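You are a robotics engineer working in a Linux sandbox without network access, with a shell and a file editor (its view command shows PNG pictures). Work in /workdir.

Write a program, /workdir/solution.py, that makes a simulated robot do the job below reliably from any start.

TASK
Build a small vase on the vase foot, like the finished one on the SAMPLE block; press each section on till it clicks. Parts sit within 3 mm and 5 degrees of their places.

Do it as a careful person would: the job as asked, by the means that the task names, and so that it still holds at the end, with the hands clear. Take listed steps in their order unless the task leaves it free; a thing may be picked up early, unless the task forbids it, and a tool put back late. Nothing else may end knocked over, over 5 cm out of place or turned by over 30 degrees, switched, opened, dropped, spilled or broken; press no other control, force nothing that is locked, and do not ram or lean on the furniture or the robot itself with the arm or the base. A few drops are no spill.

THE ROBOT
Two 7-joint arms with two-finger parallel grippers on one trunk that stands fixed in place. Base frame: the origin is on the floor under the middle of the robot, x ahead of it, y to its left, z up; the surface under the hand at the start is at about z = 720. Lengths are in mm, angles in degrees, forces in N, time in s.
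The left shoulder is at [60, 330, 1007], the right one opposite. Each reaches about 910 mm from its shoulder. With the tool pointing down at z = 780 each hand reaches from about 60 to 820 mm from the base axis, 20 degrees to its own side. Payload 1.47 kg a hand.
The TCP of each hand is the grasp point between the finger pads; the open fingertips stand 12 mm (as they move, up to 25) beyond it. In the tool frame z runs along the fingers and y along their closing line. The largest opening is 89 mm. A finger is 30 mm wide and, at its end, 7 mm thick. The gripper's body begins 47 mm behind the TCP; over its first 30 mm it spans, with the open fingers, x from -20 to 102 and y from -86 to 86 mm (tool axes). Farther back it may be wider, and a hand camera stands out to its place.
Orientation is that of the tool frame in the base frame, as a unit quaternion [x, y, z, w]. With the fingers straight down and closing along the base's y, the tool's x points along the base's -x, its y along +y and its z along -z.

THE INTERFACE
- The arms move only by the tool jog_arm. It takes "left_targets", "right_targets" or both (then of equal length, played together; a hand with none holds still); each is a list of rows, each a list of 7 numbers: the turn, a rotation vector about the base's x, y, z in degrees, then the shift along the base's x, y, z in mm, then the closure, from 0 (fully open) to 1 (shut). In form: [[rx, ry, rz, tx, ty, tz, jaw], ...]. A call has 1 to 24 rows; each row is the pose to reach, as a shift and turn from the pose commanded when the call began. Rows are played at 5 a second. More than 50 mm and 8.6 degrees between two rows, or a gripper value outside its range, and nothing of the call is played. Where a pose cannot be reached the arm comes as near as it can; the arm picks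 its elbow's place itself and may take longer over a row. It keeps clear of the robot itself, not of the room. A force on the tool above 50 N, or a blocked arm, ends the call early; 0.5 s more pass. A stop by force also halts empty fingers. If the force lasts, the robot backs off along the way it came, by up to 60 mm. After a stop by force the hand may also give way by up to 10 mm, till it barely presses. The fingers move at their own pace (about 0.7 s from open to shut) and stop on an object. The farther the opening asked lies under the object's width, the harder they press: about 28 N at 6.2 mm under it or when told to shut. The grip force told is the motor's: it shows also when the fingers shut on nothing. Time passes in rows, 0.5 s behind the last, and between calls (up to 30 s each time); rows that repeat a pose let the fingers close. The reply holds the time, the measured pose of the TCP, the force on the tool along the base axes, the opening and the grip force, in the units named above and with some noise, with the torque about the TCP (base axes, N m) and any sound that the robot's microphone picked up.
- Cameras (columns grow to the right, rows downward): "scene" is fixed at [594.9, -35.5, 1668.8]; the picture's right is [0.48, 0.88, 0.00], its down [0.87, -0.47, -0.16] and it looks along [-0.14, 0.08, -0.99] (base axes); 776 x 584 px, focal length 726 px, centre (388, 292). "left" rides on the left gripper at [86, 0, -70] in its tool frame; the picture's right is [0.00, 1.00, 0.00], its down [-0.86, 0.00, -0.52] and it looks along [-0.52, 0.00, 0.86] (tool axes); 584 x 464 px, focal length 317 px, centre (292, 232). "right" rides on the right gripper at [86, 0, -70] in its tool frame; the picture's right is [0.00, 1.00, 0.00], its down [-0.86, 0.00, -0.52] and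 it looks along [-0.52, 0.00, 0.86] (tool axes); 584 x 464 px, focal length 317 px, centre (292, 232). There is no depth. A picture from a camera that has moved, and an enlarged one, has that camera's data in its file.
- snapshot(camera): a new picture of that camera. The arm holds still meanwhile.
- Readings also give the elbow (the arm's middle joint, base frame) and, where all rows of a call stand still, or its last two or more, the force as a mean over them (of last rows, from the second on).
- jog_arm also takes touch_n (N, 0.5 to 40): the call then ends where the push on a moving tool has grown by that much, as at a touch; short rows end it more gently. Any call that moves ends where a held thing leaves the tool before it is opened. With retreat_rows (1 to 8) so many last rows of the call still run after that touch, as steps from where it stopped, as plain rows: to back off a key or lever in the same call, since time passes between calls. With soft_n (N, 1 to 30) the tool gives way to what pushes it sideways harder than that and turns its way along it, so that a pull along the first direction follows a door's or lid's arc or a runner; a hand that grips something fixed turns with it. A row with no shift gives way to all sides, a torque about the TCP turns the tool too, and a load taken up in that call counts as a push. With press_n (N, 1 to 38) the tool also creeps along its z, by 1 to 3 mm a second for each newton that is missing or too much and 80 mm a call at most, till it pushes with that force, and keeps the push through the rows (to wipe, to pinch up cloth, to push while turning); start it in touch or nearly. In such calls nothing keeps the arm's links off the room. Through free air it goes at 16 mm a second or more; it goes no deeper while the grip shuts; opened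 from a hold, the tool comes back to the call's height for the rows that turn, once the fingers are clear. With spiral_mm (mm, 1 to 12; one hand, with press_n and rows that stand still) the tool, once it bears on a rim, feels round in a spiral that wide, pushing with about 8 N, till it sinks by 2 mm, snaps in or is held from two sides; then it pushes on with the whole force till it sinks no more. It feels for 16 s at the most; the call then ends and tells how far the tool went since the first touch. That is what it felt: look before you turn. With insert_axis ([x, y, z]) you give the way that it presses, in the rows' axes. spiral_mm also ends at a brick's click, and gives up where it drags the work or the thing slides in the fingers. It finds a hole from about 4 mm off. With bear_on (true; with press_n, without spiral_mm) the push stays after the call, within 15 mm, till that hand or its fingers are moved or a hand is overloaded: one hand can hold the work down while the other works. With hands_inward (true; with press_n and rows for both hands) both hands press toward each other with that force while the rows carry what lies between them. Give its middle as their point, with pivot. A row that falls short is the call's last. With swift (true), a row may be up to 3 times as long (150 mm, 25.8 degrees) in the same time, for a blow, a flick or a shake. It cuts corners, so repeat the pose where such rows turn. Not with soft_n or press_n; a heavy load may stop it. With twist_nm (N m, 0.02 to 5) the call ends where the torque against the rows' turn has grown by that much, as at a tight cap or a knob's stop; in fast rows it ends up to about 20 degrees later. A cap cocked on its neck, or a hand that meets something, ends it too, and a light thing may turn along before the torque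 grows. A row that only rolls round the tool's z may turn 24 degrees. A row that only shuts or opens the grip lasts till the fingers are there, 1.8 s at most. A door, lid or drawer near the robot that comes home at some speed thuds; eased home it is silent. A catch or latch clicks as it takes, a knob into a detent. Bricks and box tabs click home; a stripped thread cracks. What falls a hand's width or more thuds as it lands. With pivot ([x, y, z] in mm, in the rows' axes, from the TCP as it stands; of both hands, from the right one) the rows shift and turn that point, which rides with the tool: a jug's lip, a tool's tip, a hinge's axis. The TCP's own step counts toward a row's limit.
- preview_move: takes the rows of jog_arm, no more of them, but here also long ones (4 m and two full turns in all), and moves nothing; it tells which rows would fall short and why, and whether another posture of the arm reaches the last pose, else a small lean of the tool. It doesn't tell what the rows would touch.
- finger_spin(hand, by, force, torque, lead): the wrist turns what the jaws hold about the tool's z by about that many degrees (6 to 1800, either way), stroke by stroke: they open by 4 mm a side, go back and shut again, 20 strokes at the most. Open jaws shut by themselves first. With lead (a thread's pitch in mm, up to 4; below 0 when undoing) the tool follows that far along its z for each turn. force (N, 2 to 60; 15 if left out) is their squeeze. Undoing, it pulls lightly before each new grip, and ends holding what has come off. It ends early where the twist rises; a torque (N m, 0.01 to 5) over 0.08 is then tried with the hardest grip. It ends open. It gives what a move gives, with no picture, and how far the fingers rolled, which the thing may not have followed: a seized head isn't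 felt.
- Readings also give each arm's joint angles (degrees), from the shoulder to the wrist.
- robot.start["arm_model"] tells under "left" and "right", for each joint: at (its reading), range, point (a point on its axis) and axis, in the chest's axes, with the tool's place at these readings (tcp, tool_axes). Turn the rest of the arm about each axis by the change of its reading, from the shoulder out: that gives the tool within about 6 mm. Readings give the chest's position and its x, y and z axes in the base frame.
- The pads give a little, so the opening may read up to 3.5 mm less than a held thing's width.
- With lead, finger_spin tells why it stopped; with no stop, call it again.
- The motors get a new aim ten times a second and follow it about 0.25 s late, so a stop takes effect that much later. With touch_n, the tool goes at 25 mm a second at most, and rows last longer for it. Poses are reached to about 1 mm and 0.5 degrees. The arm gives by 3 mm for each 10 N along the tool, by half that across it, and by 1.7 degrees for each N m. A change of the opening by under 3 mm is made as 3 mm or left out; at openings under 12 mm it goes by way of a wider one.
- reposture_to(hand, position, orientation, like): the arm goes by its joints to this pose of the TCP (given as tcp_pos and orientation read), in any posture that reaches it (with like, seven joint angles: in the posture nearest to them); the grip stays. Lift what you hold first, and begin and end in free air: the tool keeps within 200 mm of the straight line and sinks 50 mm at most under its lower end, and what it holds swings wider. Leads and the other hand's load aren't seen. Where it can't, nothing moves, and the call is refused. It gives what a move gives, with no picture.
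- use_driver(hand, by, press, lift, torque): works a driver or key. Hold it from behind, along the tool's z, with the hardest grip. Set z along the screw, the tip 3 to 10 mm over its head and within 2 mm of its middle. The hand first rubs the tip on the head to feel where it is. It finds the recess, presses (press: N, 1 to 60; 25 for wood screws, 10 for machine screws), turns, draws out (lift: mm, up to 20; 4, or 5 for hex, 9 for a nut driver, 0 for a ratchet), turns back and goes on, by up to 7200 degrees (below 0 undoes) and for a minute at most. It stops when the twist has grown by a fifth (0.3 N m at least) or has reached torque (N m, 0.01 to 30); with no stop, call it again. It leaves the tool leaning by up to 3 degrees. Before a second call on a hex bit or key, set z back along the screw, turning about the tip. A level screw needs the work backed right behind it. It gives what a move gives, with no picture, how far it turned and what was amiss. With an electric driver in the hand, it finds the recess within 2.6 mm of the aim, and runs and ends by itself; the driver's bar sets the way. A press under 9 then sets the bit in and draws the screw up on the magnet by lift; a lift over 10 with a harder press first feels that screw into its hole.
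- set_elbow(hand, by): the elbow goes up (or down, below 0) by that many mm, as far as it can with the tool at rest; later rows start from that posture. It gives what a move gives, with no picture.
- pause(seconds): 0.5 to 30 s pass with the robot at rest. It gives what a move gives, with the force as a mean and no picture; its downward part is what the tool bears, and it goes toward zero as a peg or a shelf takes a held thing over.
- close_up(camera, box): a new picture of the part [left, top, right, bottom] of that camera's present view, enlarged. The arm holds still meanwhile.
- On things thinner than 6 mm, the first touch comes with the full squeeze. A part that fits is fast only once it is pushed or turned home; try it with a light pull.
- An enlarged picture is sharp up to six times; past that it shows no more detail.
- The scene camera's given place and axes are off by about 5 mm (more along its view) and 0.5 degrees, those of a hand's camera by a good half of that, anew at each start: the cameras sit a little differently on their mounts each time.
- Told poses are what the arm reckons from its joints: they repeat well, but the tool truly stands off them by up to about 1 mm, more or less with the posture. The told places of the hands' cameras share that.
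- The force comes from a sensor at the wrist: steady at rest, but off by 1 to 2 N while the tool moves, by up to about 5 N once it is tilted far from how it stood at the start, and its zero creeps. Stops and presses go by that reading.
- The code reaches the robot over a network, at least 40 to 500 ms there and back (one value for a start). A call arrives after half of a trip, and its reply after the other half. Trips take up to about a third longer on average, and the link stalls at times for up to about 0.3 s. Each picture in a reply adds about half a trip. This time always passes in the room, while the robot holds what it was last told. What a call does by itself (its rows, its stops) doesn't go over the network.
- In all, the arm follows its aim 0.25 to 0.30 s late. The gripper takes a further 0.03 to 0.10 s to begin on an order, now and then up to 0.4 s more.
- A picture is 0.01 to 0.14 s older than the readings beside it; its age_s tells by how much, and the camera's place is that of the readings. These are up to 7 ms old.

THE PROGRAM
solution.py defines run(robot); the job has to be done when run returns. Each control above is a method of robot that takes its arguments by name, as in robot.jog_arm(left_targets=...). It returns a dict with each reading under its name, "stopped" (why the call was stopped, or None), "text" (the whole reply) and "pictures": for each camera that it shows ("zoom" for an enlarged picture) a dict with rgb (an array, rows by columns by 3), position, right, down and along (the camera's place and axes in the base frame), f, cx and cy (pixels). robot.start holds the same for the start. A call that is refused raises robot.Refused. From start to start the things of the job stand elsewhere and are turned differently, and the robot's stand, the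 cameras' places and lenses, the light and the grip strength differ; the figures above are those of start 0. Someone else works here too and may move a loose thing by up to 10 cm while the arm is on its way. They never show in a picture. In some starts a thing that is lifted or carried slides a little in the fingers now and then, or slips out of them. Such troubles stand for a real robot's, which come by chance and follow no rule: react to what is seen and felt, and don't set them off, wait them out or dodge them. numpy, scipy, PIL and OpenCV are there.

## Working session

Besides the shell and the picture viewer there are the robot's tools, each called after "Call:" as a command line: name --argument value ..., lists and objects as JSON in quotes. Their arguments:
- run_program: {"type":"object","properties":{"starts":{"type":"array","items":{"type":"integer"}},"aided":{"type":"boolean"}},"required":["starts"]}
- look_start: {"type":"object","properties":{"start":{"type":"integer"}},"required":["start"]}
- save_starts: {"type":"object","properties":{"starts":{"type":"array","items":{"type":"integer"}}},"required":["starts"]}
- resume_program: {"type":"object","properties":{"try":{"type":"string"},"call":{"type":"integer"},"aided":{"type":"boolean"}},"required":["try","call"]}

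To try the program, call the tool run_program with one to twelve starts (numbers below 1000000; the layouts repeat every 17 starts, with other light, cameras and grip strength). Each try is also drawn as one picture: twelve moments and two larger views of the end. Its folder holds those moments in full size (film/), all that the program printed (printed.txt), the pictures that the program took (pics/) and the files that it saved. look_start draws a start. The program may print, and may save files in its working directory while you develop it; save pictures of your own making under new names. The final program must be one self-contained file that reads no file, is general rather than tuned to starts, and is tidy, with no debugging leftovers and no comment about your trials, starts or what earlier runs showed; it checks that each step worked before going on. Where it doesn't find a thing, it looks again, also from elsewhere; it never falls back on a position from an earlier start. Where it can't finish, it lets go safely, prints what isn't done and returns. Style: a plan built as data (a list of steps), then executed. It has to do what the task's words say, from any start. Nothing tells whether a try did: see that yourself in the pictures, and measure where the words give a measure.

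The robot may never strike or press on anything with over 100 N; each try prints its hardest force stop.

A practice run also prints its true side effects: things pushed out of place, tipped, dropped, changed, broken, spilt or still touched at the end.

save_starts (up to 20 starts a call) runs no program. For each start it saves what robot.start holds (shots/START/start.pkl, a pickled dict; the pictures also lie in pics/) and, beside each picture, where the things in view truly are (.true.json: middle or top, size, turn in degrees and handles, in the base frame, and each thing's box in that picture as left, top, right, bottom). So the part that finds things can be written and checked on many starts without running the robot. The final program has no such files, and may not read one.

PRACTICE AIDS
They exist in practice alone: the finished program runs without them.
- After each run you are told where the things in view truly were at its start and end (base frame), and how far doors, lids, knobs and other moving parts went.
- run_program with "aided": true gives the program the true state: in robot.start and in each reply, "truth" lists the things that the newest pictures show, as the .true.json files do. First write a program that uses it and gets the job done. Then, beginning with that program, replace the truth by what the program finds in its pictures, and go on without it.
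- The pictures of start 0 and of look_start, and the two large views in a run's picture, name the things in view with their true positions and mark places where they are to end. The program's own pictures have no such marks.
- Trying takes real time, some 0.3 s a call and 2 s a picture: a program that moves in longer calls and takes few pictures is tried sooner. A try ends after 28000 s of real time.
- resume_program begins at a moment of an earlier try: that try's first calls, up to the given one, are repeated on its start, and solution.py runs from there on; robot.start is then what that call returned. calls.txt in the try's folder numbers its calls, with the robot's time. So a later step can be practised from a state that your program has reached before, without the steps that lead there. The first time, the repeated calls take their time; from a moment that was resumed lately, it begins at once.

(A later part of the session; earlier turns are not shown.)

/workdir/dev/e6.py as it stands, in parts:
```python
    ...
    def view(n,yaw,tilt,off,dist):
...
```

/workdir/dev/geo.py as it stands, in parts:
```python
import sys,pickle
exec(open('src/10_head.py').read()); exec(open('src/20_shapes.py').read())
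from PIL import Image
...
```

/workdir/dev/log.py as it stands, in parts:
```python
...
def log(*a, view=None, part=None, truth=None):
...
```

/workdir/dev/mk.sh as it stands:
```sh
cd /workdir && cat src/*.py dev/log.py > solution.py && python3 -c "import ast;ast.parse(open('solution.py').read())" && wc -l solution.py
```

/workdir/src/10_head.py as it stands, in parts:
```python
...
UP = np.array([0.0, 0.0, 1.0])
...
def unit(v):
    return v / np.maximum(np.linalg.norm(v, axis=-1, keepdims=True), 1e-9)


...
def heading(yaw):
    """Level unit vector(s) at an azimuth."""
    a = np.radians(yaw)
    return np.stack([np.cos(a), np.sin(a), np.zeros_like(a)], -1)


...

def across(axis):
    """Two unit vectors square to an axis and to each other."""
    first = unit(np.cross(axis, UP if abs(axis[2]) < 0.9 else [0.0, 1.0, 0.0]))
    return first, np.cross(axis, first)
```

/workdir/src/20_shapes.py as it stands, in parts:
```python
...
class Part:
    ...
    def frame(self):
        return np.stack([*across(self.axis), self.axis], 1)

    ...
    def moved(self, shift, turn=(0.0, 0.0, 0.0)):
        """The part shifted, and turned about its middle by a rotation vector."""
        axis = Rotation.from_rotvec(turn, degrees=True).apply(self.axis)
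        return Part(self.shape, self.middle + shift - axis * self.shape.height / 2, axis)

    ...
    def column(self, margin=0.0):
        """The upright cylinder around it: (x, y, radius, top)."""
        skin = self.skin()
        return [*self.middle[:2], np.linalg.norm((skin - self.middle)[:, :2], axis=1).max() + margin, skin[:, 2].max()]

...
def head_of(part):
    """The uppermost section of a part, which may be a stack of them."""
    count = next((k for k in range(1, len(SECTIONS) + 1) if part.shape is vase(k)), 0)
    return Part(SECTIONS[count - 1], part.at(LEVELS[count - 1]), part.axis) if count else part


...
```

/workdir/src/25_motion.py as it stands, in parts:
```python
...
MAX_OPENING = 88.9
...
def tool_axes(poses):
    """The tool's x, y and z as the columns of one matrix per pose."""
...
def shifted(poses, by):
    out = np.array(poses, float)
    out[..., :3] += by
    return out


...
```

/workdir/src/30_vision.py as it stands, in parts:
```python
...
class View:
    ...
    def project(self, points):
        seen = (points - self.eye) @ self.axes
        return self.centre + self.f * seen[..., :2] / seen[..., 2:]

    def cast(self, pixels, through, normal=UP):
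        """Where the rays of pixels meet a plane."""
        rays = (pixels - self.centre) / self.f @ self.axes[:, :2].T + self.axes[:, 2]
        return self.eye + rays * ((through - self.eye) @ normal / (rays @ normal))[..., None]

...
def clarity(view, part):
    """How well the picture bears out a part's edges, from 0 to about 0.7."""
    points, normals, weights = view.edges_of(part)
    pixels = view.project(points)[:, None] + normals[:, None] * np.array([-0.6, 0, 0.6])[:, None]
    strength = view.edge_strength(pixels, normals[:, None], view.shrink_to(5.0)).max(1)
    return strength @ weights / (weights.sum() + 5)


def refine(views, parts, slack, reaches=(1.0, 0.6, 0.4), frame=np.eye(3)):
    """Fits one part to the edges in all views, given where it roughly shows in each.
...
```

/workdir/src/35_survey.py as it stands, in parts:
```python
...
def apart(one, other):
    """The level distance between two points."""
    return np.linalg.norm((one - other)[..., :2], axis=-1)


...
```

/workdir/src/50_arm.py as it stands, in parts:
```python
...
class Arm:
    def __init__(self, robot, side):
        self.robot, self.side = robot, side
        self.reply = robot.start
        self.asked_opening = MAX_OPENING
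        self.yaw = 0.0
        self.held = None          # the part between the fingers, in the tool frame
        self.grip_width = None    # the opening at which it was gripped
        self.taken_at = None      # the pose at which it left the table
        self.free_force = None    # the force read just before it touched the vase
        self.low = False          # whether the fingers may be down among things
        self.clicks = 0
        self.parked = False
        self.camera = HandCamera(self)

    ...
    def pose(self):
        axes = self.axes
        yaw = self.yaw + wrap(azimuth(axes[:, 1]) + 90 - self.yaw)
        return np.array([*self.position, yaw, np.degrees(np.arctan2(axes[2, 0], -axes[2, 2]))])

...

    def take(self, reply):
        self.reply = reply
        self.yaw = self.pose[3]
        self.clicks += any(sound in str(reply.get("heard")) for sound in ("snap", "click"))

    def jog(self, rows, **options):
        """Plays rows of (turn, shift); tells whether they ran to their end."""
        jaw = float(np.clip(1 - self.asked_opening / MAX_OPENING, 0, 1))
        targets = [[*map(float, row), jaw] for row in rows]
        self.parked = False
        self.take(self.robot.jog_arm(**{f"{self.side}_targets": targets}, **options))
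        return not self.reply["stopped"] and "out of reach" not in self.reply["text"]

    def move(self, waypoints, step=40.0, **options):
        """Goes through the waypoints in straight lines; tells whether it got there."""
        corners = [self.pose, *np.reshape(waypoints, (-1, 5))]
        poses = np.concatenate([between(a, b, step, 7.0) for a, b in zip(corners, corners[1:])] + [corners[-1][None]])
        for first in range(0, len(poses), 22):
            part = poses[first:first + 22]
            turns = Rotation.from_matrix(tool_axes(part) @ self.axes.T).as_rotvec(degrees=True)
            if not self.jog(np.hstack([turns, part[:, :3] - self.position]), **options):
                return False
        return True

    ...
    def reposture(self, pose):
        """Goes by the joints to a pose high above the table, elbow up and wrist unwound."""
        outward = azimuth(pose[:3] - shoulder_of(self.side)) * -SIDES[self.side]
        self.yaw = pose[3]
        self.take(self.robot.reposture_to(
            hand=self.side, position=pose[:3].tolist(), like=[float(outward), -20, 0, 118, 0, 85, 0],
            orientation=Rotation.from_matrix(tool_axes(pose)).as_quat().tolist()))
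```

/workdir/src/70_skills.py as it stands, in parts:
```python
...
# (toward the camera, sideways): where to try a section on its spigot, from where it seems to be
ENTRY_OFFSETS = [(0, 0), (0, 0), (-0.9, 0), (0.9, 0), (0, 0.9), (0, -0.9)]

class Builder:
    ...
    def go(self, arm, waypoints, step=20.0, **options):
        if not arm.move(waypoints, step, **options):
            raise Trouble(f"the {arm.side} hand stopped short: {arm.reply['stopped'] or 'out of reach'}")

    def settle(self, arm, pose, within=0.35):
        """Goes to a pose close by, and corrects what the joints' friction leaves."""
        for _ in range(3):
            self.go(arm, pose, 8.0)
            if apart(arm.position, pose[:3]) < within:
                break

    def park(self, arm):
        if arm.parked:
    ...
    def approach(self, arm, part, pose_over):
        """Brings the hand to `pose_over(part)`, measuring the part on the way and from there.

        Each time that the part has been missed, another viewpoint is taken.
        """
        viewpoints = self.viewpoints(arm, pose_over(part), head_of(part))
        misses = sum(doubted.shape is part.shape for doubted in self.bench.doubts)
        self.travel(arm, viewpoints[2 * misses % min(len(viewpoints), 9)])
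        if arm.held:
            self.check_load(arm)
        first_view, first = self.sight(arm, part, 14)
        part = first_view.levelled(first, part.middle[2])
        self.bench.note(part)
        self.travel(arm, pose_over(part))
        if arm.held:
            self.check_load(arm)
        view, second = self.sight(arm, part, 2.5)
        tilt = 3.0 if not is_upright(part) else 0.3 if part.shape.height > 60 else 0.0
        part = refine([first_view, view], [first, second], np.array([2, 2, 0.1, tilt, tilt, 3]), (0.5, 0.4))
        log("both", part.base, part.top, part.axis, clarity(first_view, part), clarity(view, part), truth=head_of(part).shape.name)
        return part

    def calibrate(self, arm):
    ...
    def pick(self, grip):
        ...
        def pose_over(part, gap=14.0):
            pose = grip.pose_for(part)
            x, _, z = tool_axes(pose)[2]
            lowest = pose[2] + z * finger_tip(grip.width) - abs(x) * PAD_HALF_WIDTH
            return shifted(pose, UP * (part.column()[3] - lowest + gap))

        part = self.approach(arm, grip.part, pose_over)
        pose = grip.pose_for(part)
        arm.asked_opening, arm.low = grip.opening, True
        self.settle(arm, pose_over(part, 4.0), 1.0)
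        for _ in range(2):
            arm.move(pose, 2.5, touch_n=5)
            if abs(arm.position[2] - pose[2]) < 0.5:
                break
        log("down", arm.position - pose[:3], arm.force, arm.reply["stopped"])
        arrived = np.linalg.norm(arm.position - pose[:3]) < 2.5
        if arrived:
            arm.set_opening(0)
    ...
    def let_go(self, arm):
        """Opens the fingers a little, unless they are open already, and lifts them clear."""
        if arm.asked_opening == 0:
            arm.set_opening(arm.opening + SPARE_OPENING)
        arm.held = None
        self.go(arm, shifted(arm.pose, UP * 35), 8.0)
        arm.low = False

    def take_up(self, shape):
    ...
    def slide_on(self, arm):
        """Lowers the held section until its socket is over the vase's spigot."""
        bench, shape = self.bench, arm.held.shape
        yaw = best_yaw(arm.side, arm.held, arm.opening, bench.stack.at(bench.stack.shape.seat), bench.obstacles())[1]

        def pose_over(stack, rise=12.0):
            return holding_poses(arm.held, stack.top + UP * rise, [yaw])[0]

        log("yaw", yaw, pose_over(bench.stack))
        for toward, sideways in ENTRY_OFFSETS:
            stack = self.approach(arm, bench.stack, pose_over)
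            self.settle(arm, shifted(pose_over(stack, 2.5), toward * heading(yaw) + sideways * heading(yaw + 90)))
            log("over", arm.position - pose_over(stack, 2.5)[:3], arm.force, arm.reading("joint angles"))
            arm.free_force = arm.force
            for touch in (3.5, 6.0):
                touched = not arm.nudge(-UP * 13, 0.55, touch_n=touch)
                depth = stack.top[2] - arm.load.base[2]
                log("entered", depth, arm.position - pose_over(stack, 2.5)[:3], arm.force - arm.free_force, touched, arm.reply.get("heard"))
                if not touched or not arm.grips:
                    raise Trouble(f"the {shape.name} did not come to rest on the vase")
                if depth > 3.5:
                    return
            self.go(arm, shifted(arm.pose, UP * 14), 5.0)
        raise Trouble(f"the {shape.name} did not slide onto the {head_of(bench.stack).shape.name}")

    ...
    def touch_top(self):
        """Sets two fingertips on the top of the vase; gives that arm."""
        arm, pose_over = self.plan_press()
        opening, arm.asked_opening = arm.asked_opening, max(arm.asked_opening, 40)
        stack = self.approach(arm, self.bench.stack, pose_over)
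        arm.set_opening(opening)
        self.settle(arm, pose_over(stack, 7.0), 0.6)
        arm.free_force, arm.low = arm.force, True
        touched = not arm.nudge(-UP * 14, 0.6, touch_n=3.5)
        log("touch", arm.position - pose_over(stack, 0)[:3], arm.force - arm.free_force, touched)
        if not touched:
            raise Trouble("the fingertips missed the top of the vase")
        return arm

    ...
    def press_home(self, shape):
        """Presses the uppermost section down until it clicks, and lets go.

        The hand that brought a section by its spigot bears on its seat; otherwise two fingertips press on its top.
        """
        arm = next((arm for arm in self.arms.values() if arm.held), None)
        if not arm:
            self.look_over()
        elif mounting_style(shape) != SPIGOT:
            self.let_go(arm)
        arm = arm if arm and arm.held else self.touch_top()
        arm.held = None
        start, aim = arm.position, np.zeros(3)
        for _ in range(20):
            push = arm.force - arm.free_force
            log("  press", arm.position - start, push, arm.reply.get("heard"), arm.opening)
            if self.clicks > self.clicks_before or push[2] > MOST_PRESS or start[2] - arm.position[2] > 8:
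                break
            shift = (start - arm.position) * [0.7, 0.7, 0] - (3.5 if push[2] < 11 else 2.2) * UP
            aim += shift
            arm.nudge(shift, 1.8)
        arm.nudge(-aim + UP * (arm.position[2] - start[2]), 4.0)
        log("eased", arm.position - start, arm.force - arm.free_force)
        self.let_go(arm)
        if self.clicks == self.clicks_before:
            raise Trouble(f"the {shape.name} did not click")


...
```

```bash
cd /workdir && python3 - <<'E'
def sub(f,a,b,n=1):
    s=open(f).read(); assert s.count(a)>=1,(f,a); open(f,'w').write(s.replace(a,b,n))
f='src/50_arm.py'
sub(f,'''        self.asked_opening = MAX_OPENING
        self.yaw = 0.0
''','''        self.asked_opening = MAX_OPENING
        self.aim = self.position  # where the hand was told to be; the joints' steps scatter it about that
        self.yaw = 0.0
''')
sub(f,'''    def take(self, reply):
        self.reply = reply
''','''    def take(self, reply, aim):
        self.reply = reply
        miss = self.position - aim
        self.aim = aim + 0.35 * miss if np.linalg.norm(miss) < 1.5 and not reply["stopped"] else self.position
''')
sub(f,'''        self.take(self.robot.jog_arm(**{f"{self.side}_targets": targets}, **options))
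''','''        self.take(self.robot.jog_arm(**{f"{self.side}_targets": targets}, **options), self.aim + targets[-1][3:6])
''')
sub(f,'part[:, :3] - self.position]','part[:, :3] - self.aim]')
sub(f,'''            orientation=Rotation.from_matrix(tool_axes(pose)).as_quat().tolist()))''','''            orientation=Rotation.from_matrix(tool_axes(pose)).as_quat().tolist()), pose[:3])''')
f='src/70_skills.py'
sub(f,'''    def settle(self, arm, pose, within=0.35):
        """Goes to a pose close by, and corrects what the joints' friction leaves."""
        for _ in range(3):
            self.go(arm, pose, 8.0)
            if apart(arm.position, pose[:3]) < within:
                break

''','')
sub(f,'self.settle(arm, pose_over(part, 4.0), 1.0)','self.go(arm, pose_over(part, 4.0), 8.0)')
sub(f,'self.settle(arm, shifted(pose_over(stack, 2.5), toward * heading(yaw) + sideways * heading(yaw + 90)))','self.go(arm, shifted(pose_over(stack, 2.5), toward * heading(yaw) + sideways * heading(yaw + 90)), 8.0)')
sub(f,'self.settle(arm, pose_over(stack, 7.0), 0.6)','self.go(arm, pose_over(stack, 7.0), 8.0)')
sub(f,'ENTRY_OFFSETS = [(0, 0), (0, 0), (-0.9, 0), (0.9, 0), (0, 0.9), (0, -0.9)]','ENTRY_OFFSETS = [(0, 0), (0, 0), (0.6, 0), (-0.6, 0), (0, 0.6), (0, -0.6), (1.2, 0), (-1.2, 0)]')
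sub(f,'''        part = refine([first_view, view], [first, second], np.array([2, 2, 0.1, tilt, tilt, 3]), (0.5, 0.4))
        log("both", part.base, part.top, part.axis, clarity(first_view, part), clarity(view, part), truth=head_of(part).shape.name)
        return part
''','''        both = head_of(refine([first_view, view], [first, second], np.array([2, 2, 0.1, tilt, tilt, 3]), (0.5, 0.4)))
        sightline = unit(both.middle - view.eye)
        head = both.moved(view.cast(view.project(head_of(second).middle), both.middle, sightline) - both.middle)
        head = refine([view], [head], np.array([1, 1, 0, 0, 0, 0]), (0.5, 0.4), frame_about(sightline))
        log("both", head.top, head.top - both.top, head.axis, clarity(first_view, head), clarity(view, head), truth=head.shape.name)
        return head
''')
sub(f,'''        Each time that the part has been missed, another viewpoint is taken.
''','''        Gives its uppermost section: the last view tells in which direction that lies, both views how far.
        Each time that the part has been missed, another viewpoint is taken.
''')
sub(f,'''        self.go(arm, shifted(arm.pose, UP * 35), 8.0)
        arm.low = False
''','''        clear = shifted(arm.pose, UP * 35)
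        if not arm.move(clear, 8.0):
            self.go(arm, clear, 8.0)
        arm.low = False
''')
sub(f,'''        arm = next((arm for arm in self.arms.values() if arm.held), None)
        if not arm:
''','''        arm = next((arm for arm in self.arms.values() if arm.held), None)
        if not arm and self.clicks > self.clicks_before:
            return
        if not arm:
''')
f='src/10_head.py'
sub(f,'''def across(axis):
    """Two unit vectors square to an axis and to each other."""
    first = unit(np.cross(axis, UP if abs(axis[2]) < 0.9 else [0.0, 1.0, 0.0]))
    return first, np.cross(axis, first)
''','''def frame_about(axis):
    """A right-handed frame with that axis as its third column."""
    first = unit(np.cross(axis, UP if abs(axis[2]) < 0.9 else [0.0, 1.0, 0.0]))
    return np.stack([first, np.cross(axis, first), axis], 1)
''')
sub('src/20_shapes.py','return np.stack([*across(self.axis), self.axis], 1)','return frame_about(self.axis)')
E
grep -n "across(" src/*.py; sh dev/mk.sh; python3 -c "import solution"; cat > dev/rep.sh <<'E'
#!/bin/sh
# short report of a batch
for d in runs/$1_start*; do echo "#### $d"; grep -E "!!|^(put|press|take)[^[]*:|Not done|vase is built|Traceback|Error|search|set down" $d/printed.txt | grep -v "jog_arm snap None" | cut -c1-200
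echo "snaps $(grep -c 'jog_arm snap' $d/printed.txt)  entered: $(grep entered $d/printed.txt | awk '{printf "%s ", $4}')"; done
E
chmod +x dev/rep.sh
```

```text
1770 solution.py
```

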